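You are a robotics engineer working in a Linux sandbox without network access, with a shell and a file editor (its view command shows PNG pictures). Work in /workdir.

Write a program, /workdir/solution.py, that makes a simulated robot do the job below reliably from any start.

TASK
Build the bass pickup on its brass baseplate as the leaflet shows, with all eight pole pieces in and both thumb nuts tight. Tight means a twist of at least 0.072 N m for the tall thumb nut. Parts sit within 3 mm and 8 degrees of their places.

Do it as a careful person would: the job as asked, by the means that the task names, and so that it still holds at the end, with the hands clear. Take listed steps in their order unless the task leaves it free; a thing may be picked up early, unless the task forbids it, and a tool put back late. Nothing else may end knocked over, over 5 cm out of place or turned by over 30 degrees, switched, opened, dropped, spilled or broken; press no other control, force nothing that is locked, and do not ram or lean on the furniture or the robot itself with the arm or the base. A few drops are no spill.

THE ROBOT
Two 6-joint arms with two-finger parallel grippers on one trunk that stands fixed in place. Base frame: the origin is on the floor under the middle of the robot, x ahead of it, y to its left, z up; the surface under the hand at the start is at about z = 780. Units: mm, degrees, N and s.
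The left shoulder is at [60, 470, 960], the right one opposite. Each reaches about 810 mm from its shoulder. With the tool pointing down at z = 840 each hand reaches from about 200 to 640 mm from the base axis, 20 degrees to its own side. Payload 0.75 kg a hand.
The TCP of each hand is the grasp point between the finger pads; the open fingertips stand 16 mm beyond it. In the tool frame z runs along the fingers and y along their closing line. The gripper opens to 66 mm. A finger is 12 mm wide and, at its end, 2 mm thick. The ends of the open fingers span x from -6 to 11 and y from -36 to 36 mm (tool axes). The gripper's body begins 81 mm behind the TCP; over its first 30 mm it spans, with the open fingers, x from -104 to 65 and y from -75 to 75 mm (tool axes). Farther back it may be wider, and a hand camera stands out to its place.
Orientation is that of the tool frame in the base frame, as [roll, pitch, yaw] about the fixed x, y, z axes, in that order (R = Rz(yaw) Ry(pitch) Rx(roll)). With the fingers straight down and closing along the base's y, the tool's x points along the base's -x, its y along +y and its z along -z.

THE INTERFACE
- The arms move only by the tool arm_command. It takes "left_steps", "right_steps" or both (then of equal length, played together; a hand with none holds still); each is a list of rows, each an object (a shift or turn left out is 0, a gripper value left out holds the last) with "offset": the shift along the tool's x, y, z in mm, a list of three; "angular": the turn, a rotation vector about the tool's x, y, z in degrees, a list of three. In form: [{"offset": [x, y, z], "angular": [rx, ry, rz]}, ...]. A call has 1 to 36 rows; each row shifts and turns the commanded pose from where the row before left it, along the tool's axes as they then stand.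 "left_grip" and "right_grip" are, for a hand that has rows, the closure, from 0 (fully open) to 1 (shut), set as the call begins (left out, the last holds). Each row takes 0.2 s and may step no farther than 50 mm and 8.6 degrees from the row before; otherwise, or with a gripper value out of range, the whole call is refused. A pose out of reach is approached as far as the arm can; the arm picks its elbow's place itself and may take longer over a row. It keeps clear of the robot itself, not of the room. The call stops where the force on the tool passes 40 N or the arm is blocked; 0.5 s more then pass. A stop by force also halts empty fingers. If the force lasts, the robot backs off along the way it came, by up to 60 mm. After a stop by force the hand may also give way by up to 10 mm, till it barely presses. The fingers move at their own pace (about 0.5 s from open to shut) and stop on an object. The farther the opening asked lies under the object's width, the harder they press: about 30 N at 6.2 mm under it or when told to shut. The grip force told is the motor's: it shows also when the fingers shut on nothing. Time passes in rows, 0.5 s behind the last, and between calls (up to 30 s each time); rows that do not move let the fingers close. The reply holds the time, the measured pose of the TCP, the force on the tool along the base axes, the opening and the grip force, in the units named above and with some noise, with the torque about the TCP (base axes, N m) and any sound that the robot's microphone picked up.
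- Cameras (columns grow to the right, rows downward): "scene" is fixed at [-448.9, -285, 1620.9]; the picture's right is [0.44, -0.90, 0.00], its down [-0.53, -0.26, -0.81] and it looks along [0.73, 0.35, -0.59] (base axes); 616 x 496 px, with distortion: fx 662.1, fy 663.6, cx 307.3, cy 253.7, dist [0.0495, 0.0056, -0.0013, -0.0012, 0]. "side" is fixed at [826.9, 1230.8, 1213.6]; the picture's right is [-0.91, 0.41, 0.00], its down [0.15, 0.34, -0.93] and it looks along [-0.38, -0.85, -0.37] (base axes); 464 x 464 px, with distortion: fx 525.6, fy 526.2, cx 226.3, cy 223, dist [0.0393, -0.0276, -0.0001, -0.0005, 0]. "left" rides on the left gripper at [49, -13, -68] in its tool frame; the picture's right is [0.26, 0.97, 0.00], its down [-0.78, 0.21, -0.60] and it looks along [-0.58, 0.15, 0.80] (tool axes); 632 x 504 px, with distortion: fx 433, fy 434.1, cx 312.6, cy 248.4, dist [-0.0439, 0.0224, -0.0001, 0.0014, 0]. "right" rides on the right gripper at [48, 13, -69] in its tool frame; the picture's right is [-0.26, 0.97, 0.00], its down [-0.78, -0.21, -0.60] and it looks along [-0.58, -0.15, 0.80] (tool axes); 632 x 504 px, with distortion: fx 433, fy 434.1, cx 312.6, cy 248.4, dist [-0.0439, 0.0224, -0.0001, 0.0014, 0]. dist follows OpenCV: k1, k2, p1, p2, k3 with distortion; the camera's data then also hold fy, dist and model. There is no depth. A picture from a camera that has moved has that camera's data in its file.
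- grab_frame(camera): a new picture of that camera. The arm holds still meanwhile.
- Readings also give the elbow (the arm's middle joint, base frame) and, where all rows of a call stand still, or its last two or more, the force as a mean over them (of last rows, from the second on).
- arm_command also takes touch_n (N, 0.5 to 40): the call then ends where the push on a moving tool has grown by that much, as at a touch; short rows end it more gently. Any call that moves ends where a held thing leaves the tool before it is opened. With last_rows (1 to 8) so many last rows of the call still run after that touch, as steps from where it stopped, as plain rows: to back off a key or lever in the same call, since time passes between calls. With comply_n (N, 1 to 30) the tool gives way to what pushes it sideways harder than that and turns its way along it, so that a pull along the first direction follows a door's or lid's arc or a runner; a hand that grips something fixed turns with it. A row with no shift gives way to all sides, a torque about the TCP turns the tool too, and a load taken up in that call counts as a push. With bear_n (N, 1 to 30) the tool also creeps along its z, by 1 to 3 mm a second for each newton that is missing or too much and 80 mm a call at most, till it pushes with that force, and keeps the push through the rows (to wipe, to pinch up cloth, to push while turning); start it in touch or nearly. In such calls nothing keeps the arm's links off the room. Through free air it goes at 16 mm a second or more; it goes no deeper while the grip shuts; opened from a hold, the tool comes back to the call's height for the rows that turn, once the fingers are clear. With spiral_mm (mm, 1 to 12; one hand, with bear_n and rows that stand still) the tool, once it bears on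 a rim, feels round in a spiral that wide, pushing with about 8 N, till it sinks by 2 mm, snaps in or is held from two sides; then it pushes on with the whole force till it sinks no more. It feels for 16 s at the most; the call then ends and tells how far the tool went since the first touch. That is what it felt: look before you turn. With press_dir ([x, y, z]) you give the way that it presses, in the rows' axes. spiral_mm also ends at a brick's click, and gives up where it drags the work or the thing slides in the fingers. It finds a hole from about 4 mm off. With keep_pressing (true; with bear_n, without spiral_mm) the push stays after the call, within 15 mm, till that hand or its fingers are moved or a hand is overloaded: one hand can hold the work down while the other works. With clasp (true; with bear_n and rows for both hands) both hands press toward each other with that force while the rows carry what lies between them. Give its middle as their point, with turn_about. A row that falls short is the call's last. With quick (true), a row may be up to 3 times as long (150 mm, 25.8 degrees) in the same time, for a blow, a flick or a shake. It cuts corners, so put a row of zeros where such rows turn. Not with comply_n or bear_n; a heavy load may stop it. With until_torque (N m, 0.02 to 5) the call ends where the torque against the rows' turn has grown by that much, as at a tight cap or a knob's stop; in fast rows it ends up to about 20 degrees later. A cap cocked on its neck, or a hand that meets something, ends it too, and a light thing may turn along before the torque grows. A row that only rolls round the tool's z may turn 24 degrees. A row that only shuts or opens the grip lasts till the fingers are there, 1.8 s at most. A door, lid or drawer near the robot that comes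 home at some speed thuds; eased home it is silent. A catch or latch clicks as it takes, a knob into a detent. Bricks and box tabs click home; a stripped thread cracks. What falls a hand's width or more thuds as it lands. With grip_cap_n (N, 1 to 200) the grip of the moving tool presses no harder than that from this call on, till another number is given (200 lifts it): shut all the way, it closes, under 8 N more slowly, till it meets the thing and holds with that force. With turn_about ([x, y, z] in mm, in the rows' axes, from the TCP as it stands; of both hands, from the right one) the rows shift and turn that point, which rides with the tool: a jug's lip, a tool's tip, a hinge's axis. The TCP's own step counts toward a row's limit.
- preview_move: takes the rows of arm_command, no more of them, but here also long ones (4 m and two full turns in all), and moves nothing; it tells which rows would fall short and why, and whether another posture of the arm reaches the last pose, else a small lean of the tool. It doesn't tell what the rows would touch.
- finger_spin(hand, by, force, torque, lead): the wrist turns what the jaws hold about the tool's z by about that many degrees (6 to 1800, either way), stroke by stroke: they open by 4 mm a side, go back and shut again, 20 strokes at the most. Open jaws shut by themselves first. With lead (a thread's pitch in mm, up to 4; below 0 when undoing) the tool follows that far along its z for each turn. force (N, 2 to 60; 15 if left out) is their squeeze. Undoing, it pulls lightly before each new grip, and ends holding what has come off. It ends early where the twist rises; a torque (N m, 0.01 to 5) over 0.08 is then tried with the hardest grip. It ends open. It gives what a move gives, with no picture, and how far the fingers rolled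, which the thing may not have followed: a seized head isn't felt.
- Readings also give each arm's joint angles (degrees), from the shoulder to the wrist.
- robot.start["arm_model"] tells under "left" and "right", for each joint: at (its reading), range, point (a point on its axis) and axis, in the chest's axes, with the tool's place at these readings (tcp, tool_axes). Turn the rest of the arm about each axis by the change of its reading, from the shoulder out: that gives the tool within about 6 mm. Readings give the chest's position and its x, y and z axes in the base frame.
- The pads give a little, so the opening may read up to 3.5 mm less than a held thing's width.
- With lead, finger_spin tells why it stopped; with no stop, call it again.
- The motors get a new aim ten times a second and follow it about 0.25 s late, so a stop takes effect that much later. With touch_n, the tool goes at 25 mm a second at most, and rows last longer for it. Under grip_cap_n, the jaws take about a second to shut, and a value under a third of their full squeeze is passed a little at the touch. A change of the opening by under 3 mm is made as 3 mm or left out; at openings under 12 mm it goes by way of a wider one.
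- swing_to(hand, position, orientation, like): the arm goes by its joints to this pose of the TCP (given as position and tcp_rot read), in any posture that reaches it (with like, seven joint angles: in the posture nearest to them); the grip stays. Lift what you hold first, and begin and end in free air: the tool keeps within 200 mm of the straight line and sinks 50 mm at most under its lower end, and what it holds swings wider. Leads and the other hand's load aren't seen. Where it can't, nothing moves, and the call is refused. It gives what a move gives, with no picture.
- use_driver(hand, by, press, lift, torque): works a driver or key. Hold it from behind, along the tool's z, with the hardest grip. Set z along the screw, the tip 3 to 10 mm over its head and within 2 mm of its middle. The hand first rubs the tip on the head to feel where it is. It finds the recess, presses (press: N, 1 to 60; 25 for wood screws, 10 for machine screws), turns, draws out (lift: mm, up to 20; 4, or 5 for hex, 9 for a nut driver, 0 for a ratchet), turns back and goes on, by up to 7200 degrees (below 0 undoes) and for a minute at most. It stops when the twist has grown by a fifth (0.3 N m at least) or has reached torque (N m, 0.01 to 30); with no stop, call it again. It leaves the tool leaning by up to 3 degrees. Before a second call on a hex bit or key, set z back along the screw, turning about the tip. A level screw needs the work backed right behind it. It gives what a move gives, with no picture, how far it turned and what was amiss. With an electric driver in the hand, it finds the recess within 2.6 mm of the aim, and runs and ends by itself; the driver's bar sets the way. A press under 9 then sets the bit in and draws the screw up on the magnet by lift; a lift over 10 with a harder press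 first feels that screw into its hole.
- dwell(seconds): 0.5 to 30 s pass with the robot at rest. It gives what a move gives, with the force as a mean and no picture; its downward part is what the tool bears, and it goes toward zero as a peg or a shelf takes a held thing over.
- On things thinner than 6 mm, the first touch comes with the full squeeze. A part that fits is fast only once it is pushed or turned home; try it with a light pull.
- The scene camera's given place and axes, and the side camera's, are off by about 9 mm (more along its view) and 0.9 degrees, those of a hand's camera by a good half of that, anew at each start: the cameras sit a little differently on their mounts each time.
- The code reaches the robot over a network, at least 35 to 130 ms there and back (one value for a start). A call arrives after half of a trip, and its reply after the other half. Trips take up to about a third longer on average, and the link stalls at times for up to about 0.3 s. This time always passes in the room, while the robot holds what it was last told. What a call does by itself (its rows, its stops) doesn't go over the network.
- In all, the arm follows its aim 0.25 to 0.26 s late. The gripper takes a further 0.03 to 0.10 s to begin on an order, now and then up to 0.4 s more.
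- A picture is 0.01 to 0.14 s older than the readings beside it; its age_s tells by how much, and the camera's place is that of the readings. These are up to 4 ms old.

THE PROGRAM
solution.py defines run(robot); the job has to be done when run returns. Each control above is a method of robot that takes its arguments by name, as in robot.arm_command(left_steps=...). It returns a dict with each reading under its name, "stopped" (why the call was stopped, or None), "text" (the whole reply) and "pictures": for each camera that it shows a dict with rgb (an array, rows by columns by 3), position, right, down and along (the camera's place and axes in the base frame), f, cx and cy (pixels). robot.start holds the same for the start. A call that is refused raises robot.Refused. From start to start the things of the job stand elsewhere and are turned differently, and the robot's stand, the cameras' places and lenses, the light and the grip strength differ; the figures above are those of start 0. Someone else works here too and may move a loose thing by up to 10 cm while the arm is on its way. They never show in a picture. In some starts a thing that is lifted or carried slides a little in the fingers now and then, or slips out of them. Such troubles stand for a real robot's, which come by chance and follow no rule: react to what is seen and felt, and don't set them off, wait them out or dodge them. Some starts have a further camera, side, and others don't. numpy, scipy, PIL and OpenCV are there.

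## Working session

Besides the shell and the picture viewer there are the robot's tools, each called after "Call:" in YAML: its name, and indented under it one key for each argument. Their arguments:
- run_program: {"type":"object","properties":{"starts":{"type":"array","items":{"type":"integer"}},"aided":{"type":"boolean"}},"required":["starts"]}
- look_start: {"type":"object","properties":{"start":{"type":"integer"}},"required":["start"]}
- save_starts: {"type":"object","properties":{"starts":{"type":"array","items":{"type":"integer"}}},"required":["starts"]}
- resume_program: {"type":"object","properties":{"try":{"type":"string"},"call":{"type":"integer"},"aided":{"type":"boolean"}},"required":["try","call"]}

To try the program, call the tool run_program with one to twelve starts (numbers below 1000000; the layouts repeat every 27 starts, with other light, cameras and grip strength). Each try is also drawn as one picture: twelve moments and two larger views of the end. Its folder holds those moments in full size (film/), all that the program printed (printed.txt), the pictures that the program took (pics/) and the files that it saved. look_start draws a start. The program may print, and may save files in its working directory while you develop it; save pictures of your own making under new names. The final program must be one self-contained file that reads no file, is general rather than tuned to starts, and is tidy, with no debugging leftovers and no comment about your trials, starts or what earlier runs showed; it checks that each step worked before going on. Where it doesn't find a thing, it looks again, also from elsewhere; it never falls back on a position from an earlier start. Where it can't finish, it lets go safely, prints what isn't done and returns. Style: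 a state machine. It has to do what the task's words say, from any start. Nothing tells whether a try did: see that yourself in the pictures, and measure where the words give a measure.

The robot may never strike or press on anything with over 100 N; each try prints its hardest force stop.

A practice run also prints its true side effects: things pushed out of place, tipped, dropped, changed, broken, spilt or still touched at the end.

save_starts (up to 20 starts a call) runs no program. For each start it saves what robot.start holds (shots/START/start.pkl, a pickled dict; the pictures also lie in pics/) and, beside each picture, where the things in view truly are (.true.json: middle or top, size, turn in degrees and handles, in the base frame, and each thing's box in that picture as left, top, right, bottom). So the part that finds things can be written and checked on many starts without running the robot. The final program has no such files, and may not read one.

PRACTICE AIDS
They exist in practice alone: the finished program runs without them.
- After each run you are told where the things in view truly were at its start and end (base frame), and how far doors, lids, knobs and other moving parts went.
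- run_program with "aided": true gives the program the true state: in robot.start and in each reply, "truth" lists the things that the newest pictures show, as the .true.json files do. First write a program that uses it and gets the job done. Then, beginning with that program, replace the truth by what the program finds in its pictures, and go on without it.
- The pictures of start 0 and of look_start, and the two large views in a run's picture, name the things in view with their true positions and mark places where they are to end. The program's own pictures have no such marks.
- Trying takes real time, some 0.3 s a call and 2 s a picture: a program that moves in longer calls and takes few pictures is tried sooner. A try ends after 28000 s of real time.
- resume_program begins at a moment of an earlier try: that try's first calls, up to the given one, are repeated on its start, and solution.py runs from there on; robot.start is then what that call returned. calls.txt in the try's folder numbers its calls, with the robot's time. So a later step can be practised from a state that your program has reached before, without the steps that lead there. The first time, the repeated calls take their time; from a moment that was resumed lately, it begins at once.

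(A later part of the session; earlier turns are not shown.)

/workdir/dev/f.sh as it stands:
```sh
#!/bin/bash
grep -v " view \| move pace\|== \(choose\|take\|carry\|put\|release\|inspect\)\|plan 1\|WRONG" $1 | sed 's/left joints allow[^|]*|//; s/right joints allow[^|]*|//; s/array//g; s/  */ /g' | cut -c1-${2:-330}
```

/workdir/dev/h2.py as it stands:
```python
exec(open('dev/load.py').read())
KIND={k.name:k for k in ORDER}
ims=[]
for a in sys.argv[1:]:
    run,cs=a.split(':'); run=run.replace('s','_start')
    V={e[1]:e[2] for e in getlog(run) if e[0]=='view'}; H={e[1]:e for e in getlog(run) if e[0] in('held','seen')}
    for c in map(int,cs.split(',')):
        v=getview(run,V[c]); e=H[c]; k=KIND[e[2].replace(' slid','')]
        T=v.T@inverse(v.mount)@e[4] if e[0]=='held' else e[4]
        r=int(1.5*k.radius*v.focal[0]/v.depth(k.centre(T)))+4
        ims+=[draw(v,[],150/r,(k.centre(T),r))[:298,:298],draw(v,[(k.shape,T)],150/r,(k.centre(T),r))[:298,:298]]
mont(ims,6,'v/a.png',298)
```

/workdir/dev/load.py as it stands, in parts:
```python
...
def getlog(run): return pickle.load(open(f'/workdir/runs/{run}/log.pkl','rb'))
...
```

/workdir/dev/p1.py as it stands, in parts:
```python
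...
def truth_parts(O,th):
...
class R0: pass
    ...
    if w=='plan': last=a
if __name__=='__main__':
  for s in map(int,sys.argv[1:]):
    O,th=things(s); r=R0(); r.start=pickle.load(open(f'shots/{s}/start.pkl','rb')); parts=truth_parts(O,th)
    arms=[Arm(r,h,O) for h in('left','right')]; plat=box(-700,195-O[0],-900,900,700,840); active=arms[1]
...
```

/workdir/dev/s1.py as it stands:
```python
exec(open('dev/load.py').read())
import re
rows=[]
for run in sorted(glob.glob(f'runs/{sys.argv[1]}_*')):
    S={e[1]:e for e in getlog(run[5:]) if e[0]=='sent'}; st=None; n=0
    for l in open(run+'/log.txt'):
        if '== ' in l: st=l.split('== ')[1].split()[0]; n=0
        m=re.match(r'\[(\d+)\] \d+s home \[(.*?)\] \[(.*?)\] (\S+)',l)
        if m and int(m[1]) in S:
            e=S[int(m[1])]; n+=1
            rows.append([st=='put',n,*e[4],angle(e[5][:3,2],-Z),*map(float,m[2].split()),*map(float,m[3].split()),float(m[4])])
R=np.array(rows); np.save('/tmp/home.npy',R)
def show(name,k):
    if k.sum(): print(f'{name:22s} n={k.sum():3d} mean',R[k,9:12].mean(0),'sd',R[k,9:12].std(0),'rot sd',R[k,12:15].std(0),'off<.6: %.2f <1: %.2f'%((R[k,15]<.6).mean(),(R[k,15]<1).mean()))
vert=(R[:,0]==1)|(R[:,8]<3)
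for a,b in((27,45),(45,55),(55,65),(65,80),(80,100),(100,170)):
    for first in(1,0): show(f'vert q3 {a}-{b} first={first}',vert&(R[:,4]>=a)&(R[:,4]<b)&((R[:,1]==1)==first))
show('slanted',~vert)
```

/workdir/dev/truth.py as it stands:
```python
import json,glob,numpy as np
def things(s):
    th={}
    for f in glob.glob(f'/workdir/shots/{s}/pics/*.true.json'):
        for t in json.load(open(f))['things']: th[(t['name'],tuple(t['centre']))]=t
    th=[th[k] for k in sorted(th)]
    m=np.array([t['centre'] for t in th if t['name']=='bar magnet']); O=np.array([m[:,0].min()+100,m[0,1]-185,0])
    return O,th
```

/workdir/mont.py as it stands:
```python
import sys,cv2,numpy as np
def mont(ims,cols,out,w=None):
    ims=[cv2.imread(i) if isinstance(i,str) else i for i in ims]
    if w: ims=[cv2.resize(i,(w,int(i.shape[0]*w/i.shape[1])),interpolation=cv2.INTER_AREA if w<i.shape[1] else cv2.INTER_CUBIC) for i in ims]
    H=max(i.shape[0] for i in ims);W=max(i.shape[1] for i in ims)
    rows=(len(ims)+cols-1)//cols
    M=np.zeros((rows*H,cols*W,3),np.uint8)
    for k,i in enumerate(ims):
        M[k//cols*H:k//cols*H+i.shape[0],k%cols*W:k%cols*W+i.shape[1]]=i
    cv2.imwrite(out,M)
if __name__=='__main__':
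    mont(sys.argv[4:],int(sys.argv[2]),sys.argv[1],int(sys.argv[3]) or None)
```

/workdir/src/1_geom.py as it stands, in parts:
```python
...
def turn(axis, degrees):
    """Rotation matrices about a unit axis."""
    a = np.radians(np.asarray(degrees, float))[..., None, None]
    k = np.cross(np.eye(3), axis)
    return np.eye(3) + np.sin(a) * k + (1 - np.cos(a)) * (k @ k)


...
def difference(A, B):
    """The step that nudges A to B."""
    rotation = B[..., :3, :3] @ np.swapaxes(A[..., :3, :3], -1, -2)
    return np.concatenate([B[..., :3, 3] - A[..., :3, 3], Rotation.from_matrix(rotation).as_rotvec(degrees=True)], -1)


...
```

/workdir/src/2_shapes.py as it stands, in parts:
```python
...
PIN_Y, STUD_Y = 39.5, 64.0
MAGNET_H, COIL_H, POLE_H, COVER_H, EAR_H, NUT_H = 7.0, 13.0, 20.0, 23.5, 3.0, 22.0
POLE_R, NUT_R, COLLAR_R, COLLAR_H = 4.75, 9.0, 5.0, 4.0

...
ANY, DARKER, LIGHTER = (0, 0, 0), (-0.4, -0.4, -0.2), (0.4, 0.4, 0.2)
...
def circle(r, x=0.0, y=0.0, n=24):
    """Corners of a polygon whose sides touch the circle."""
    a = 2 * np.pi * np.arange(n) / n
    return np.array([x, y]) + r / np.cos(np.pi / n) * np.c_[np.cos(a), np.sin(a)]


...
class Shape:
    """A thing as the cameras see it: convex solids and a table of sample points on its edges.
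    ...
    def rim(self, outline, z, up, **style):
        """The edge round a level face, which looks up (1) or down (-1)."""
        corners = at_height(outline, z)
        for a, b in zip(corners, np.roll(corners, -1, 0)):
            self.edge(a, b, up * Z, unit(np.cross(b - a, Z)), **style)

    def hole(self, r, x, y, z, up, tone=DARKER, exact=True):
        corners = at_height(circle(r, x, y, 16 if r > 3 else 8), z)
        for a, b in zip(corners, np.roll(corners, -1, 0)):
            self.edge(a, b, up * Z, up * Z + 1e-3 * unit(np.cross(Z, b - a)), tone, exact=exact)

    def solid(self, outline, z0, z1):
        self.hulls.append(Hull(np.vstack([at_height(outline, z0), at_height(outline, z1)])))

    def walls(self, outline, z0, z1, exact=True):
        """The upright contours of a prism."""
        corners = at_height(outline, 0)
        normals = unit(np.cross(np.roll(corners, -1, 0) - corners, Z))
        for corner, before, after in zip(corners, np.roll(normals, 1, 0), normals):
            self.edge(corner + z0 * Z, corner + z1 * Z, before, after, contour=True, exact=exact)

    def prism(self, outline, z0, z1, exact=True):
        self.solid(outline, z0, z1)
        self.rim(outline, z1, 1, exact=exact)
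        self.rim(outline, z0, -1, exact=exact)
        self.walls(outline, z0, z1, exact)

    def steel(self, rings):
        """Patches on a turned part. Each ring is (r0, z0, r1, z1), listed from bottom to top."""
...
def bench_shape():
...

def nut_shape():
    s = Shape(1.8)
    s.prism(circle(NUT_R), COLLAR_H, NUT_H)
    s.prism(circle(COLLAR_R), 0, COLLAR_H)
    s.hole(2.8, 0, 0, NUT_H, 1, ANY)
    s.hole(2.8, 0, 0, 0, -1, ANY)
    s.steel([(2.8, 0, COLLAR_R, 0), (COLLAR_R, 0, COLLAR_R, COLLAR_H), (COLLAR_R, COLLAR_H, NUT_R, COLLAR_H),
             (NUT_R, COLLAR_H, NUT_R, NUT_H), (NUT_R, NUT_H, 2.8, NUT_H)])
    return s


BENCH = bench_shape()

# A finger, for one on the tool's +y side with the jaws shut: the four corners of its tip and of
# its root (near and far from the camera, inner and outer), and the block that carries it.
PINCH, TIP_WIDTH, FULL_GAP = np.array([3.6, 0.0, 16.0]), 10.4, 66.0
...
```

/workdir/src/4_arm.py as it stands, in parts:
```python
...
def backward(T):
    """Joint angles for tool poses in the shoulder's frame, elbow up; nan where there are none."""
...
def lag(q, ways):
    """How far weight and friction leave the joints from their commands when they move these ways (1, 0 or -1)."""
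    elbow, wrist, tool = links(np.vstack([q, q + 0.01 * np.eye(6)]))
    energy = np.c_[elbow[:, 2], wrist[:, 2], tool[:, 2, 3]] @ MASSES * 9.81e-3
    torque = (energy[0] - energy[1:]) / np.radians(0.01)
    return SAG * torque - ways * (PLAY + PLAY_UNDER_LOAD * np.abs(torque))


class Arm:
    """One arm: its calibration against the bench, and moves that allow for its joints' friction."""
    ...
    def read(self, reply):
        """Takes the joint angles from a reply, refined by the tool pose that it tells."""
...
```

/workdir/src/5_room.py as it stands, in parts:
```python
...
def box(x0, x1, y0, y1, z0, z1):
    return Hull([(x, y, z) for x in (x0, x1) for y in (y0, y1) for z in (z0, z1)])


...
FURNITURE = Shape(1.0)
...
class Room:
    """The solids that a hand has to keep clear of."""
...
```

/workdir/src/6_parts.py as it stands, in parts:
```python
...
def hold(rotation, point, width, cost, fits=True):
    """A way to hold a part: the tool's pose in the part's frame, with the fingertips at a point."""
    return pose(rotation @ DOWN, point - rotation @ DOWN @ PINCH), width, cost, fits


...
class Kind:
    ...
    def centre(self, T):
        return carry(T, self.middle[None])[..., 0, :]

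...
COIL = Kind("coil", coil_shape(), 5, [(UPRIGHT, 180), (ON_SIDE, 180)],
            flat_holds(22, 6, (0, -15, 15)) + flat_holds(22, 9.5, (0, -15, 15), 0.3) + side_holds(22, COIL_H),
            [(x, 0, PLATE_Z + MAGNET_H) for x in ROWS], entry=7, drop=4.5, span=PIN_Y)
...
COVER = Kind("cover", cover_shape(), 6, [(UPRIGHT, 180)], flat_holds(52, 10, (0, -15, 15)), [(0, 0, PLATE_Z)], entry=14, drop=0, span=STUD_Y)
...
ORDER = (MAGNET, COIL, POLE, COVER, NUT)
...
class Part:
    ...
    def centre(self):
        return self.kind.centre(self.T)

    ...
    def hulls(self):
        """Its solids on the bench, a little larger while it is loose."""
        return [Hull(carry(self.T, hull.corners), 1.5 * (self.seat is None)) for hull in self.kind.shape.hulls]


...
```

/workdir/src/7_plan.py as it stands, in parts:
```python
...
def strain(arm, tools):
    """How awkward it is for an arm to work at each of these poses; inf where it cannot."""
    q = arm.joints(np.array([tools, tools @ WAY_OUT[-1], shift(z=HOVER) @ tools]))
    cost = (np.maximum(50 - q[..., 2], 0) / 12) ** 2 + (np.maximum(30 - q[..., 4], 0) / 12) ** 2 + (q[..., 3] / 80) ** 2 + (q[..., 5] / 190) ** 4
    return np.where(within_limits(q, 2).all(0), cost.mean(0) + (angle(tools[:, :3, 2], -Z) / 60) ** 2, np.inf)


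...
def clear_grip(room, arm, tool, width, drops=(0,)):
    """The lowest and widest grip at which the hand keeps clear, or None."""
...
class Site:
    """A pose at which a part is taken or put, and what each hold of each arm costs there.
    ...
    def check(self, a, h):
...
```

```bash
cd /workdir; cat > dev/s2.py <<'E'
exec(open('dev/load.py').read())
S=[e for e in getlog(sys.argv[1]) if e[0]=='sent' and int(sys.argv[2])<=e[1]<=int(sys.argv[3])]
for a,b in zip(S,S[1:]):
    ca,cb=backward(a[3]),backward(b[3])
    print(b[1],'dcmd',cb-ca,'dq',b[4]-a[4],'lag',b[4]-cb-lag(b[4],0*cb),'dx',difference(a[5],b[5])[:3])
print(b[4],lag(b[4],0*cb)-lag(b[4],0*cb+1))
E
OPENBLAS_NUM_THREADS=1 python dev/s2.py 013_start12 339 355;  OPENBLAS_NUM_THREADS=1 python dev/s2.py 013_start5 144 160; OPENBLAS_NUM_THREADS=1 python dev/s2.py 013_start5 368 380
```

```text
341 dcmd [ 0.11  0.24  0.01 -0.01 -0.25  0.12] dq [ 0.18  0.33  0.03 -0.01 -0.08  0.19] lag [-0.03 -0.85 -0.35  0.    0.46 -0.25] dx [-1.76  0.59 -3.49]
342 dcmd [ 0.03  0.31 -0.32 -0.    0.01  0.03] dq [-0.02  0.26 -0.03 -0.01 -0.02 -0.01] lag [-0.07 -0.91 -0.06 -0.01  0.44 -0.29] dx [-0.03 -0.38 -2.45]
343 dcmd [ 0.09  0.42 -0.51 -0.01  0.09  0.09] dq [ 0.04  0.49 -0.18  0.02 -0.05  0.11] lag [-0.12 -0.84  0.27  0.02  0.3  -0.27] dx [-0.43  0.28 -3.98]
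344 dcmd [-0.26 -1.65  2.17  0.11 -1.17 -0.14] dq [-0.27 -1.97  1.87  0.22 -1.53 -0.02] lag [-0.14 -1.14 -0.03  0.14 -0.07 -0.14] dx [ 2.04 -0.76 10.25]
345 dcmd [ 0.1   0.26  0.05 -0.01 -0.31  0.11] dq [ 0.08  0.39  0.01 -0.   -0.22  0.14] lag [-0.16 -1.02 -0.07  0.15  0.02 -0.11] dx [-0.72  0.43 -3.88]
346 dcmd [ 0.12  0.18 -0.08 -0.01 -0.1   0.12] dq [ 0.09  0.17  0.08 -0.01 -0.19  0.09] lag [-0.19 -1.03  0.1   0.15 -0.07 -0.14] dx [-0.75  0.4  -2.15]
347 dcmd [ 0.06  0.23 -0.1  -0.01 -0.13  0.07] dq [ 0.11  0.3  -0.   -0.01 -0.1   0.11] lag [-0.14 -0.96  0.2   0.15 -0.03 -0.1 ] dx [-1.1   0.41 -3.01]
348 dcmd [-0.26 -0.52 -0.2  -0.04  0.9  -0.37] dq [-0.26 -0.73 -0.54 -0.13  1.13 -0.35] lag [-0.15 -1.17 -0.15  0.06  0.2  -0.08] dx [ 2.64 -1.65  9.85]
349 dcmd [ 0.15  0.38 -0.02 -0.02 -0.36  0.15] dq [ 0.05  0.45 -0.    0.03 -0.3   0.12] lag [-0.25 -1.09 -0.13  0.11  0.26 -0.12] dx [-0.39  0.46 -4.44]
350 dcmd [ 0.18  0.25 -0.15 -0.02 -0.1   0.19] dq [ 0.17  0.42 -0.02 -0.01 -0.12  0.19] lag [-0.26 -0.92  0.    0.12  0.24 -0.11] dx [-1.63  0.7  -4.08]
351 dcmd [ 0.04  0.28 -0.38 -0.    0.1   0.04] dq [ 0.06  0.27  0.02 -0.01 -0.07  0.03] lag [-0.23 -0.94  0.4   0.12  0.07 -0.12] dx [-0.75  0.03 -2.77]
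352 dcmd [-0.37 -1.08  0.91  0.06  0.   -0.45] dq [-0.11 -1.01 -0.14 -0.16  0.36 -0.28] lag [ 0.03 -0.86 -0.65 -0.09  0.41  0.05] dx [ 2.2   0.26 10.79]
353 dcmd [-0.    0.19  0.26  0.   -0.45 -0.  ] dq [-0.    0.13  0.26 -0.   -0.43 -0.  ] lag [ 0.03 -0.92 -0.65 -0.1   0.42  0.05] dx [ 0.06  0.02 -2.56]
354 dcmd [ 0.12  0.16  0.3  -0.02 -0.46  0.12] dq [-0.02  0.08  0.79 -0.01 -0.72  0.09] lag [-0.12 -1.   -0.16 -0.1   0.16  0.02] dx [-0.55 -1.26 -4.78]
355 dcmd [ 0.18  0.27 -0.36 -0.02  0.09  0.19] dq [ 0.25  0.29 -0.01 -0.02  0.    0.28] lag [-0.05 -0.98  0.2  -0.09  0.07  0.11] dx [-2.4   0.9  -2.92]
[56.4  48.98 55.91 -0.11 69.41 -4.67] [0.2  0.99 0.37 0.13 0.17 0.17]
146 dcmd [-0.11  0.37  0.21 -0.15 -0.59  0.14] dq [-0.06  0.51  0.25 -0.22 -0.72  0.19] lag [ 0.11 -0.75 -0.28  0.18  0.07  0.08] dx [-0.44 -0.37 -4.97]
147 dcmd [-0.15  0.13  0.1  -0.04 -0.26 -0.06] dq [-0.14  0.08  0.24 -0.1  -0.29  0.  ] lag [ 0.11 -0.8  -0.14  0.12  0.04  0.14] dx [-1.37 -0.46 -1.62]
148 dcmd [-0.01  0.31 -0.03 -0.08 -0.26  0.12] dq [ 0.02  0.3   0.03 -0.07 -0.18  0.12] lag [ 0.14 -0.81 -0.08  0.14  0.12  0.14] dx [-0.02  0.21 -2.43]
149 dcmd [ 0.25 -0.89 -0.14  0.29  0.92 -0.23] dq [ 0.24 -1.18  0.17  0.3   0.68 -0.3 ] lag [ 0.13 -1.09  0.22  0.15 -0.12  0.07] dx [0.78 2.28 8.34]
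150 dcmd [-0.19  0.51 -0.16 -0.07 -0.38 -0.05] dq [-0.09  0.52  0.02 -0.05 -0.37 -0.01] lag [ 0.23 -1.09  0.4   0.18 -0.11  0.1 ] dx [-0.35 -0.53 -4.09]
151 dcmd [-0.22  0.33 -0.21  0.   -0.17 -0.19] dq [-0.14  0.4   0.01  0.04 -0.15 -0.09] lag [ 0.31 -1.03  0.62  0.22 -0.08  0.2 ] dx [-0.99 -0.4  -3.23]
152 dcmd [-0.14  0.32 -0.38  0.04  0.01 -0.18] dq [-0.13  0.28 -0.1  -0.01  0.   -0.19] lag [ 0.32 -1.07  0.9   0.16 -0.09  0.18] dx [-0.76 -0.79 -1.82]
153 dcmd [ 0.58 -1.33  1.11 -0.22  0.04  1.16] dq [ 0.49 -0.78 -0.23 -0.51  0.61  1.29] lag [ 0.23 -0.51 -0.44 -0.13  0.47  0.31] dx [2.7  0.82 7.51]
154 dcmd [-0.13  0.23 -0.04 -0.03 -0.21 -0.06] dq [-0.11  0.24  0.    0.02 -0.   -0.09] lag [ 0.26 -0.51 -0.4  -0.08  0.68  0.28] dx [-0.95 -0.25 -1.95]
155 dcmd [-0.14  0.35 -0.14 -0.04 -0.24 -0.06] dq [-0.1   0.36 -0.03 -0.04 -0.21 -0.04] lag [ 0.3  -0.51 -0.29 -0.07  0.71  0.3 ] dx [-0.4  -0.66 -2.65]
156 dcmd [-0.09  0.32 -0.13 -0.04 -0.21 -0.01] dq [-0.15  0.29 -0.   -0.06 -0.3   0.03] lag [ 0.24 -0.54 -0.16 -0.09  0.62  0.33] dx [-0.5  -1.11 -2.21]
157 dcmd [ 0.25 -1.04  0.54  0.36  0.28 -0.77] dq [ 0.14 -1.18  0.14  0.57  0.01 -0.83] lag [ 0.13 -0.68 -0.57  0.12  0.34  0.27] dx [2.71 1.05 8.68]
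158 dcmd [-0.13  0.27  0.32 -0.15 -0.59  0.12] dq [-0.01  0.37  0.16 -0.37 -0.42 -0.16] lag [ 0.25 -0.58 -0.72 -0.1   0.51 -0.  ] dx [-0.62 -0.42 -3.43]
159 dcmd [-0.14  0.19  0.24 -0.11 -0.44  0.04] dq [-0.07 -0.01  0.44 -0.11 -0.47 -0.04] lag [ 0.32 -0.77 -0.53 -0.1   0.48 -0.08] dx [-1.18  0.32 -1.75]
160 dcmd [-0.11  0.38  0.07 -0.12 -0.46  0.09] dq [-0.21  0.42  0.16 -0.13 -0.53  0.01] lag [ 0.22 -0.73 -0.44 -0.11  0.41 -0.16] dx [-1.24 -1.15 -3.92]
[-39.4   26.69  98.16 -19.05  46.27  59.18] [0.2  0.76 0.32 0.13 0.17 0.17]
370 dcmd [ 0.12  0.26  0.21 -0.01 -0.47  0.14] dq [ 0.01  0.45  0.02  0.02 -0.3   0.06] lag [-0.17 -0.7  -0.6  -0.23  0.4   0.07] dx [ 0.17  0.07 -4.15]
371 dcmd [ 0.19  0.14  0.09 -0.01 -0.22  0.21] dq [ 0.19  0.21  0.03 -0.   -0.3   0.2 ] lag [-0.17 -0.63 -0.66 -0.22  0.32  0.06] dx [ 1.63  0.73 -2.06]
372 dcmd [ 0.04  0.11  0.23 -0.01 -0.34  0.06] dq [ 0.02  0.08  0.12  0.01 -0.25  0.01] lag [-0.2  -0.66 -0.77 -0.21  0.41  0.01] dx [ 0.17  0.05 -1.28]
373 dcmd [-0.39 -0.54 -0.48  0.1   0.94 -0.63] dq [-0.35 -0.54 -0.23  0.17  0.68 -0.68] lag [-0.16 -0.66 -0.53 -0.14  0.15 -0.04] dx [-2.02 -1.6   6.  ]
374 dcmd [ 0.16  0.05  0.27 -0.01 -0.32  0.18] dq [ 0.15 -0.    0.5  -0.02 -0.33  0.25] lag [-0.17 -0.71 -0.3  -0.14  0.13  0.03] dx [ 0.05  2.06 -2.46]
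375 dcmd [ 0.11  0.3  -0.17 -0.01 -0.12  0.11] dq [ 0.12  0.11  0.07  0.02 -0.2   0.15] lag [-0.16 -0.9  -0.06 -0.12  0.05  0.07] dx [ 0.95  0.62 -1.3 ]
376 dcmd [-0.    0.37 -0.05 -0.01 -0.32  0.02] dq [ 0.1   0.43  0.1  -0.01 -0.12  0.1 ] lag [-0.05 -0.84  0.09 -0.12  0.26  0.16] dx [ 0.07  1.35 -4.35]
377 dcmd [-0.24 -1.01  0.49 -0.28  0.13 -0.32] dq [-0.2  -0.92  0.09 -0.19  0.   -0.31] lag [-0.02 -0.74 -0.32 -0.03  0.12  0.16] dx [-1.03 -2.6   7.85]
378 dcmd [ 0.06  0.16  0.02 -0.01 -0.18  0.07] dq [-0.04  0.06 -0.   -0.02 -0.07 -0.01] lag [-0.12 -0.85 -0.35 -0.04  0.23  0.08] dx [-0.23 -0.39 -0.49]
379 dcmd [ 0.22  0.32  0.16 -0.02 -0.46  0.25] dq [ 0.29  0.31  0.03 -0.06 -0.37  0.31] lag [-0.05 -0.85 -0.48 -0.08  0.33  0.14] dx [ 2.17  1.09 -2.93]
380 dcmd [ 0.    0.2   0.27 -0.01 -0.47  0.03] dq [ 0.02  0.21  0.39  0.01 -0.64  0.02] lag [-0.03 -0.85 -0.35 -0.06  0.16  0.13] dx [-0.05  0.42 -3.73]
[-50.3   38.68  74.08  -3.27  66.27  -1.49] [0.2  0.89 0.35 0.13 0.17 0.17]
```

```bash
cd /workdir
python - <<'E'
s=open('/workdir/src/2_shapes.py').read()
a=s.index('def nut_shape'); b=s.index('BENCH = bench_shape()')
s=s[:a]+'''def nut_shape():
    s, flutes = Shape(1.5), circle(NUT_R + 0.5)
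    s.solid(circle(NUT_R), COLLAR_H, NUT_H)
    s.rim(circle(NUT_R + 0.1), NUT_H, 1)
    s.rim(flutes, COLLAR_H + 0.5, -1)
    s.walls(flutes, COLLAR_H + 0.5, NUT_H - 0.5)
    s.prism(circle(COLLAR_R), 0, COLLAR_H)
    s.hole(BORE_R, 0, 0, NUT_H, 1, ANY)
    s.hole(BORE_R, 0, 0, 0, -1, ANY)
    s.steel([(BORE_R, 0, COLLAR_R, 0), (COLLAR_R, 0, COLLAR_R, COLLAR_H), (COLLAR_R, COLLAR_H, NUT_R, COLLAR_H),
             (NUT_R, COLLAR_H, NUT_R, NUT_H), (NUT_R, NUT_H, BORE_R, NUT_H)])
    return s


'''+s[b:]
s=s.replace('POLE_R, NUT_R, COLLAR_R, COLLAR_H = 4.75, 9.0, 5.0, 4.0','POLE_R, NUT_R, BORE_R, COLLAR_R, COLLAR_H = 4.75, 8.4, 2.73, 5.1, 4.0')
s=s.replace('7.0, 13.0, 20.0, 23.5, 3.0, 22.0','7.0, 13.0, 20.0, 23.5, 3.5, 22.0')
open('/workdir/src/2_shapes.py','w').write(s)
E
cat > dev/p2.py <<'E'
exec(open('dev/p1.py').read().split("if __name__")[0])
# rich search for flat parts
for s in map(int,sys.argv[1:]):
    O,th=things(s); r=R0(); r.start=pickle.load(open(f'shots/{s}/start.pkl','rb')); parts=truth_parts(O,th)
    arms=[Arm(r,h,O) for h in('left','right')]; plat=box(-700,195-O[0],-900,900,700,840)
    for p in parts:
        k=p.kind
        if k not in (COIL,COVER): continue
        room=Room(FURNITURE.hulls+BENCH.hulls+[plat]+[h for q in parts if q is not p and ORDER.index(q.kind)>=ORDER.index(k) for h in q.hulls()])
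        site=Site(k,p.T,room,arms,p)
        for a in range(2):
            for h in range(len(k.holds)):
                if np.isfinite(site.costs[a,h]): site.check(a,h)
        if np.isfinite(site.costs).any(): continue
        W=22 if k is COIL else 52; res=[]
        for side in (0,-8,8,-16,16,-24,24):
          for lean in range(-56,57,8):
            for off in (0,-15,15,-30,30) + ((-38,38) if k is COVER else ()):
              T=hold(turn(Y,lean)@turn(X,side),[off,0,(7 if k is COIL else 14)+5.2*abs(np.sin(np.radians(lean)))],W,0)[0]
              for sy in k.symmetries[:2]:
                for arm in arms:
                    tool=p.T@sy@T; st=strain(arm,tool[None])[0]
                    if np.isfinite(st) and clear_grip(room,arm,tool,W): res.append((round(st+(side/8)**2+(lean/30)**2+abs(off)/25,1),arm.hand[0],side,lean,off))
        print(s,k.name,p.centre.round(),'axis',p.T[:3,0].round(2),'up',p.T[:3,2].round(2),len(res),sorted(res)[:3],flush=True)
E
(OPENBLAS_NUM_THREADS=1 timeout 570 python dev/p2.py 3 7 21 22 23 24 4 &  OPENBLAS_NUM_THREADS=1 timeout 570 python dev/p2.py 17 19 20 26 0 2 6 10 1; wait) 2>&1 | sed 's/np.float64//g'
```

```text
17 coil [ 93. 190. 798.] axis [-0.46  0.87  0.19] up [0.37 0.   0.93] 0 []
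3 coil [ 71. 234. 798.] axis [-0.28  0.96  0.  ] up [0. 0. 1.] 53 [((4.2), 'l', 16, 8, 0), ((4.5), 'l', 16, 16, 0), ((4.7), 'l', 16, 0, 15)]
19 coil [ 94. 196. 797.] axis [-0.5   0.85  0.19] up [0.35 0.   0.94] 0 []
7 coil [-93. 264. 798.] axis [ 1.   -0.07  0.  ] up [0. 0. 1.] 139 [((1.6), 'l', 8, -16, 0), ((1.8), 'l', -8, 16, 0), ((1.8), 'l', 8, -8, -15)]
20 coil [100. 106. 794.] axis [-0.17  0.98  0.08] up [0.43 0.   0.9 ] 0 []
26 coil [102. 141. 786.] axis [0.03 1.   0.  ] up [0. 0. 1.] 0 []
21 coil [-37. 249. 798.] axis [1. 0. 0.] up [0. 0. 1.] 218 [((3.3), 'l', -8, 24, 30), ((3.4), 'l', 0, -32, -30), ((3.4), 'l', 0, 32, 30)]
2 cover [  82. -204.  804.] axis [-0.22  0.97  0.  ] up [0. 0. 1.] 263 [((3.4), 'l', 8, -40, 0), ((3.6), 'l', -8, 32, 15), ((3.6), 'l', -8, 40, 0)]
22 coil [ 78. 255. 798.] axis [ 1.   -0.07  0.  ] up [0. 0. 1.] 59 [((4.5), 'l', 16, -16, 0), ((4.8), 'l', -16, 16, 0), ((4.8), 'l', 16, -8, -15)]
6 cover [  96. -121.  802.] axis [ 0.08  1.   -0.03] up [0.34 0.   0.94] 81 [((2.3), 'r', 0, 24, 30), ((2.5), 'r', 0, -24, -38), ((2.6), 'r', 0, 24, 38)]
23 coil [-88. 257. 798.] axis [-0.98  0.17  0.  ] up [0. 0. 1.] 229 [((1.7), 'l', -8, 16, 0), ((2.0), 'l', -8, 8, 15), ((2.0), 'l', 8, -24, 0)]
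1 coil [111. 152. 791.] axis [ 0.07 -1.    0.  ] up [-1.   -0.07  0.  ] 0 []
24 coil [ 59. 258. 798.] axis [ 1.   -0.05  0.  ] up [0. 0. 1.] 32 [((4.5), 'l', -16, 8, 0), ((8.0), 'l', 16, -40, 30), ((9.7), 'l', 24, -16, 0)]
4 coil [ 92. 165. 798.] axis [ 0.57  0.8  -0.21] up [0.34 0.   0.94] 91 [((3.0), 'l', -8, -24, -30), ((3.0), 'l', 8, 24, 30), ((3.0), 'l', 8, 32, 15)]
```

```bash
cd /workdir; ls; wc -l src/*.py dev/*.py
```

```text
__pycache__
build.sh
dev
mont.py
pics
resume.py
runs
shots
solution.py
src
start0
tab.py
v
    82 src/1_geom.py
   245 src/2_shapes.py
   224 src/3_vision.py
   298 src/4_arm.py
   146 src/5_room.py
   273 src/6_parts.py
   135 src/7_plan.py
   187 src/8_job.py
    11 dev/a1.py
    20 dev/a10.py
    51 dev/a11.py
    18 dev/a12.py
     9 dev/a13.py
    16 dev/a14.py
    11 dev/a2.py
    40 dev/a3.py
     8 dev/a4.py
    43 dev/a5.py
     7 dev/a6.py
    29 dev/a7.py
    13 dev/a8.py
    13 dev/a9.py
     9 dev/d1.py
    27 dev/d2.py
    12 dev/d3.py
    21 dev/d4.py
    88 dev/dbg.py
    67 dev/e1.py
    22 dev/f1.py
    28 dev/f2.py
    19 dev/f3.py
     9 dev/g1.py
    36 dev/g2.py
     8 dev/g3.py
    24 dev/g4.py
     9 dev/h1.py
    12 dev/h2.py
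    29 dev/k0.py
    25 dev/load.py
    27 dev/n1.py
    32 dev/p1.py
    24 dev/p2.py
    18 dev/s1.py
     6 dev/s2.py
    11 dev/t1.py
     8 dev/truth.py
   127 dev/v0.py
    17 dev/x1.py
    13 dev/x2.py
     5 dev/x3.py
    14 dev/x4.py
    27 dev/x5.py
    29 dev/x6.py
  2682 total
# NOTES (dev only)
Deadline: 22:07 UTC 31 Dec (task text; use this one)
```

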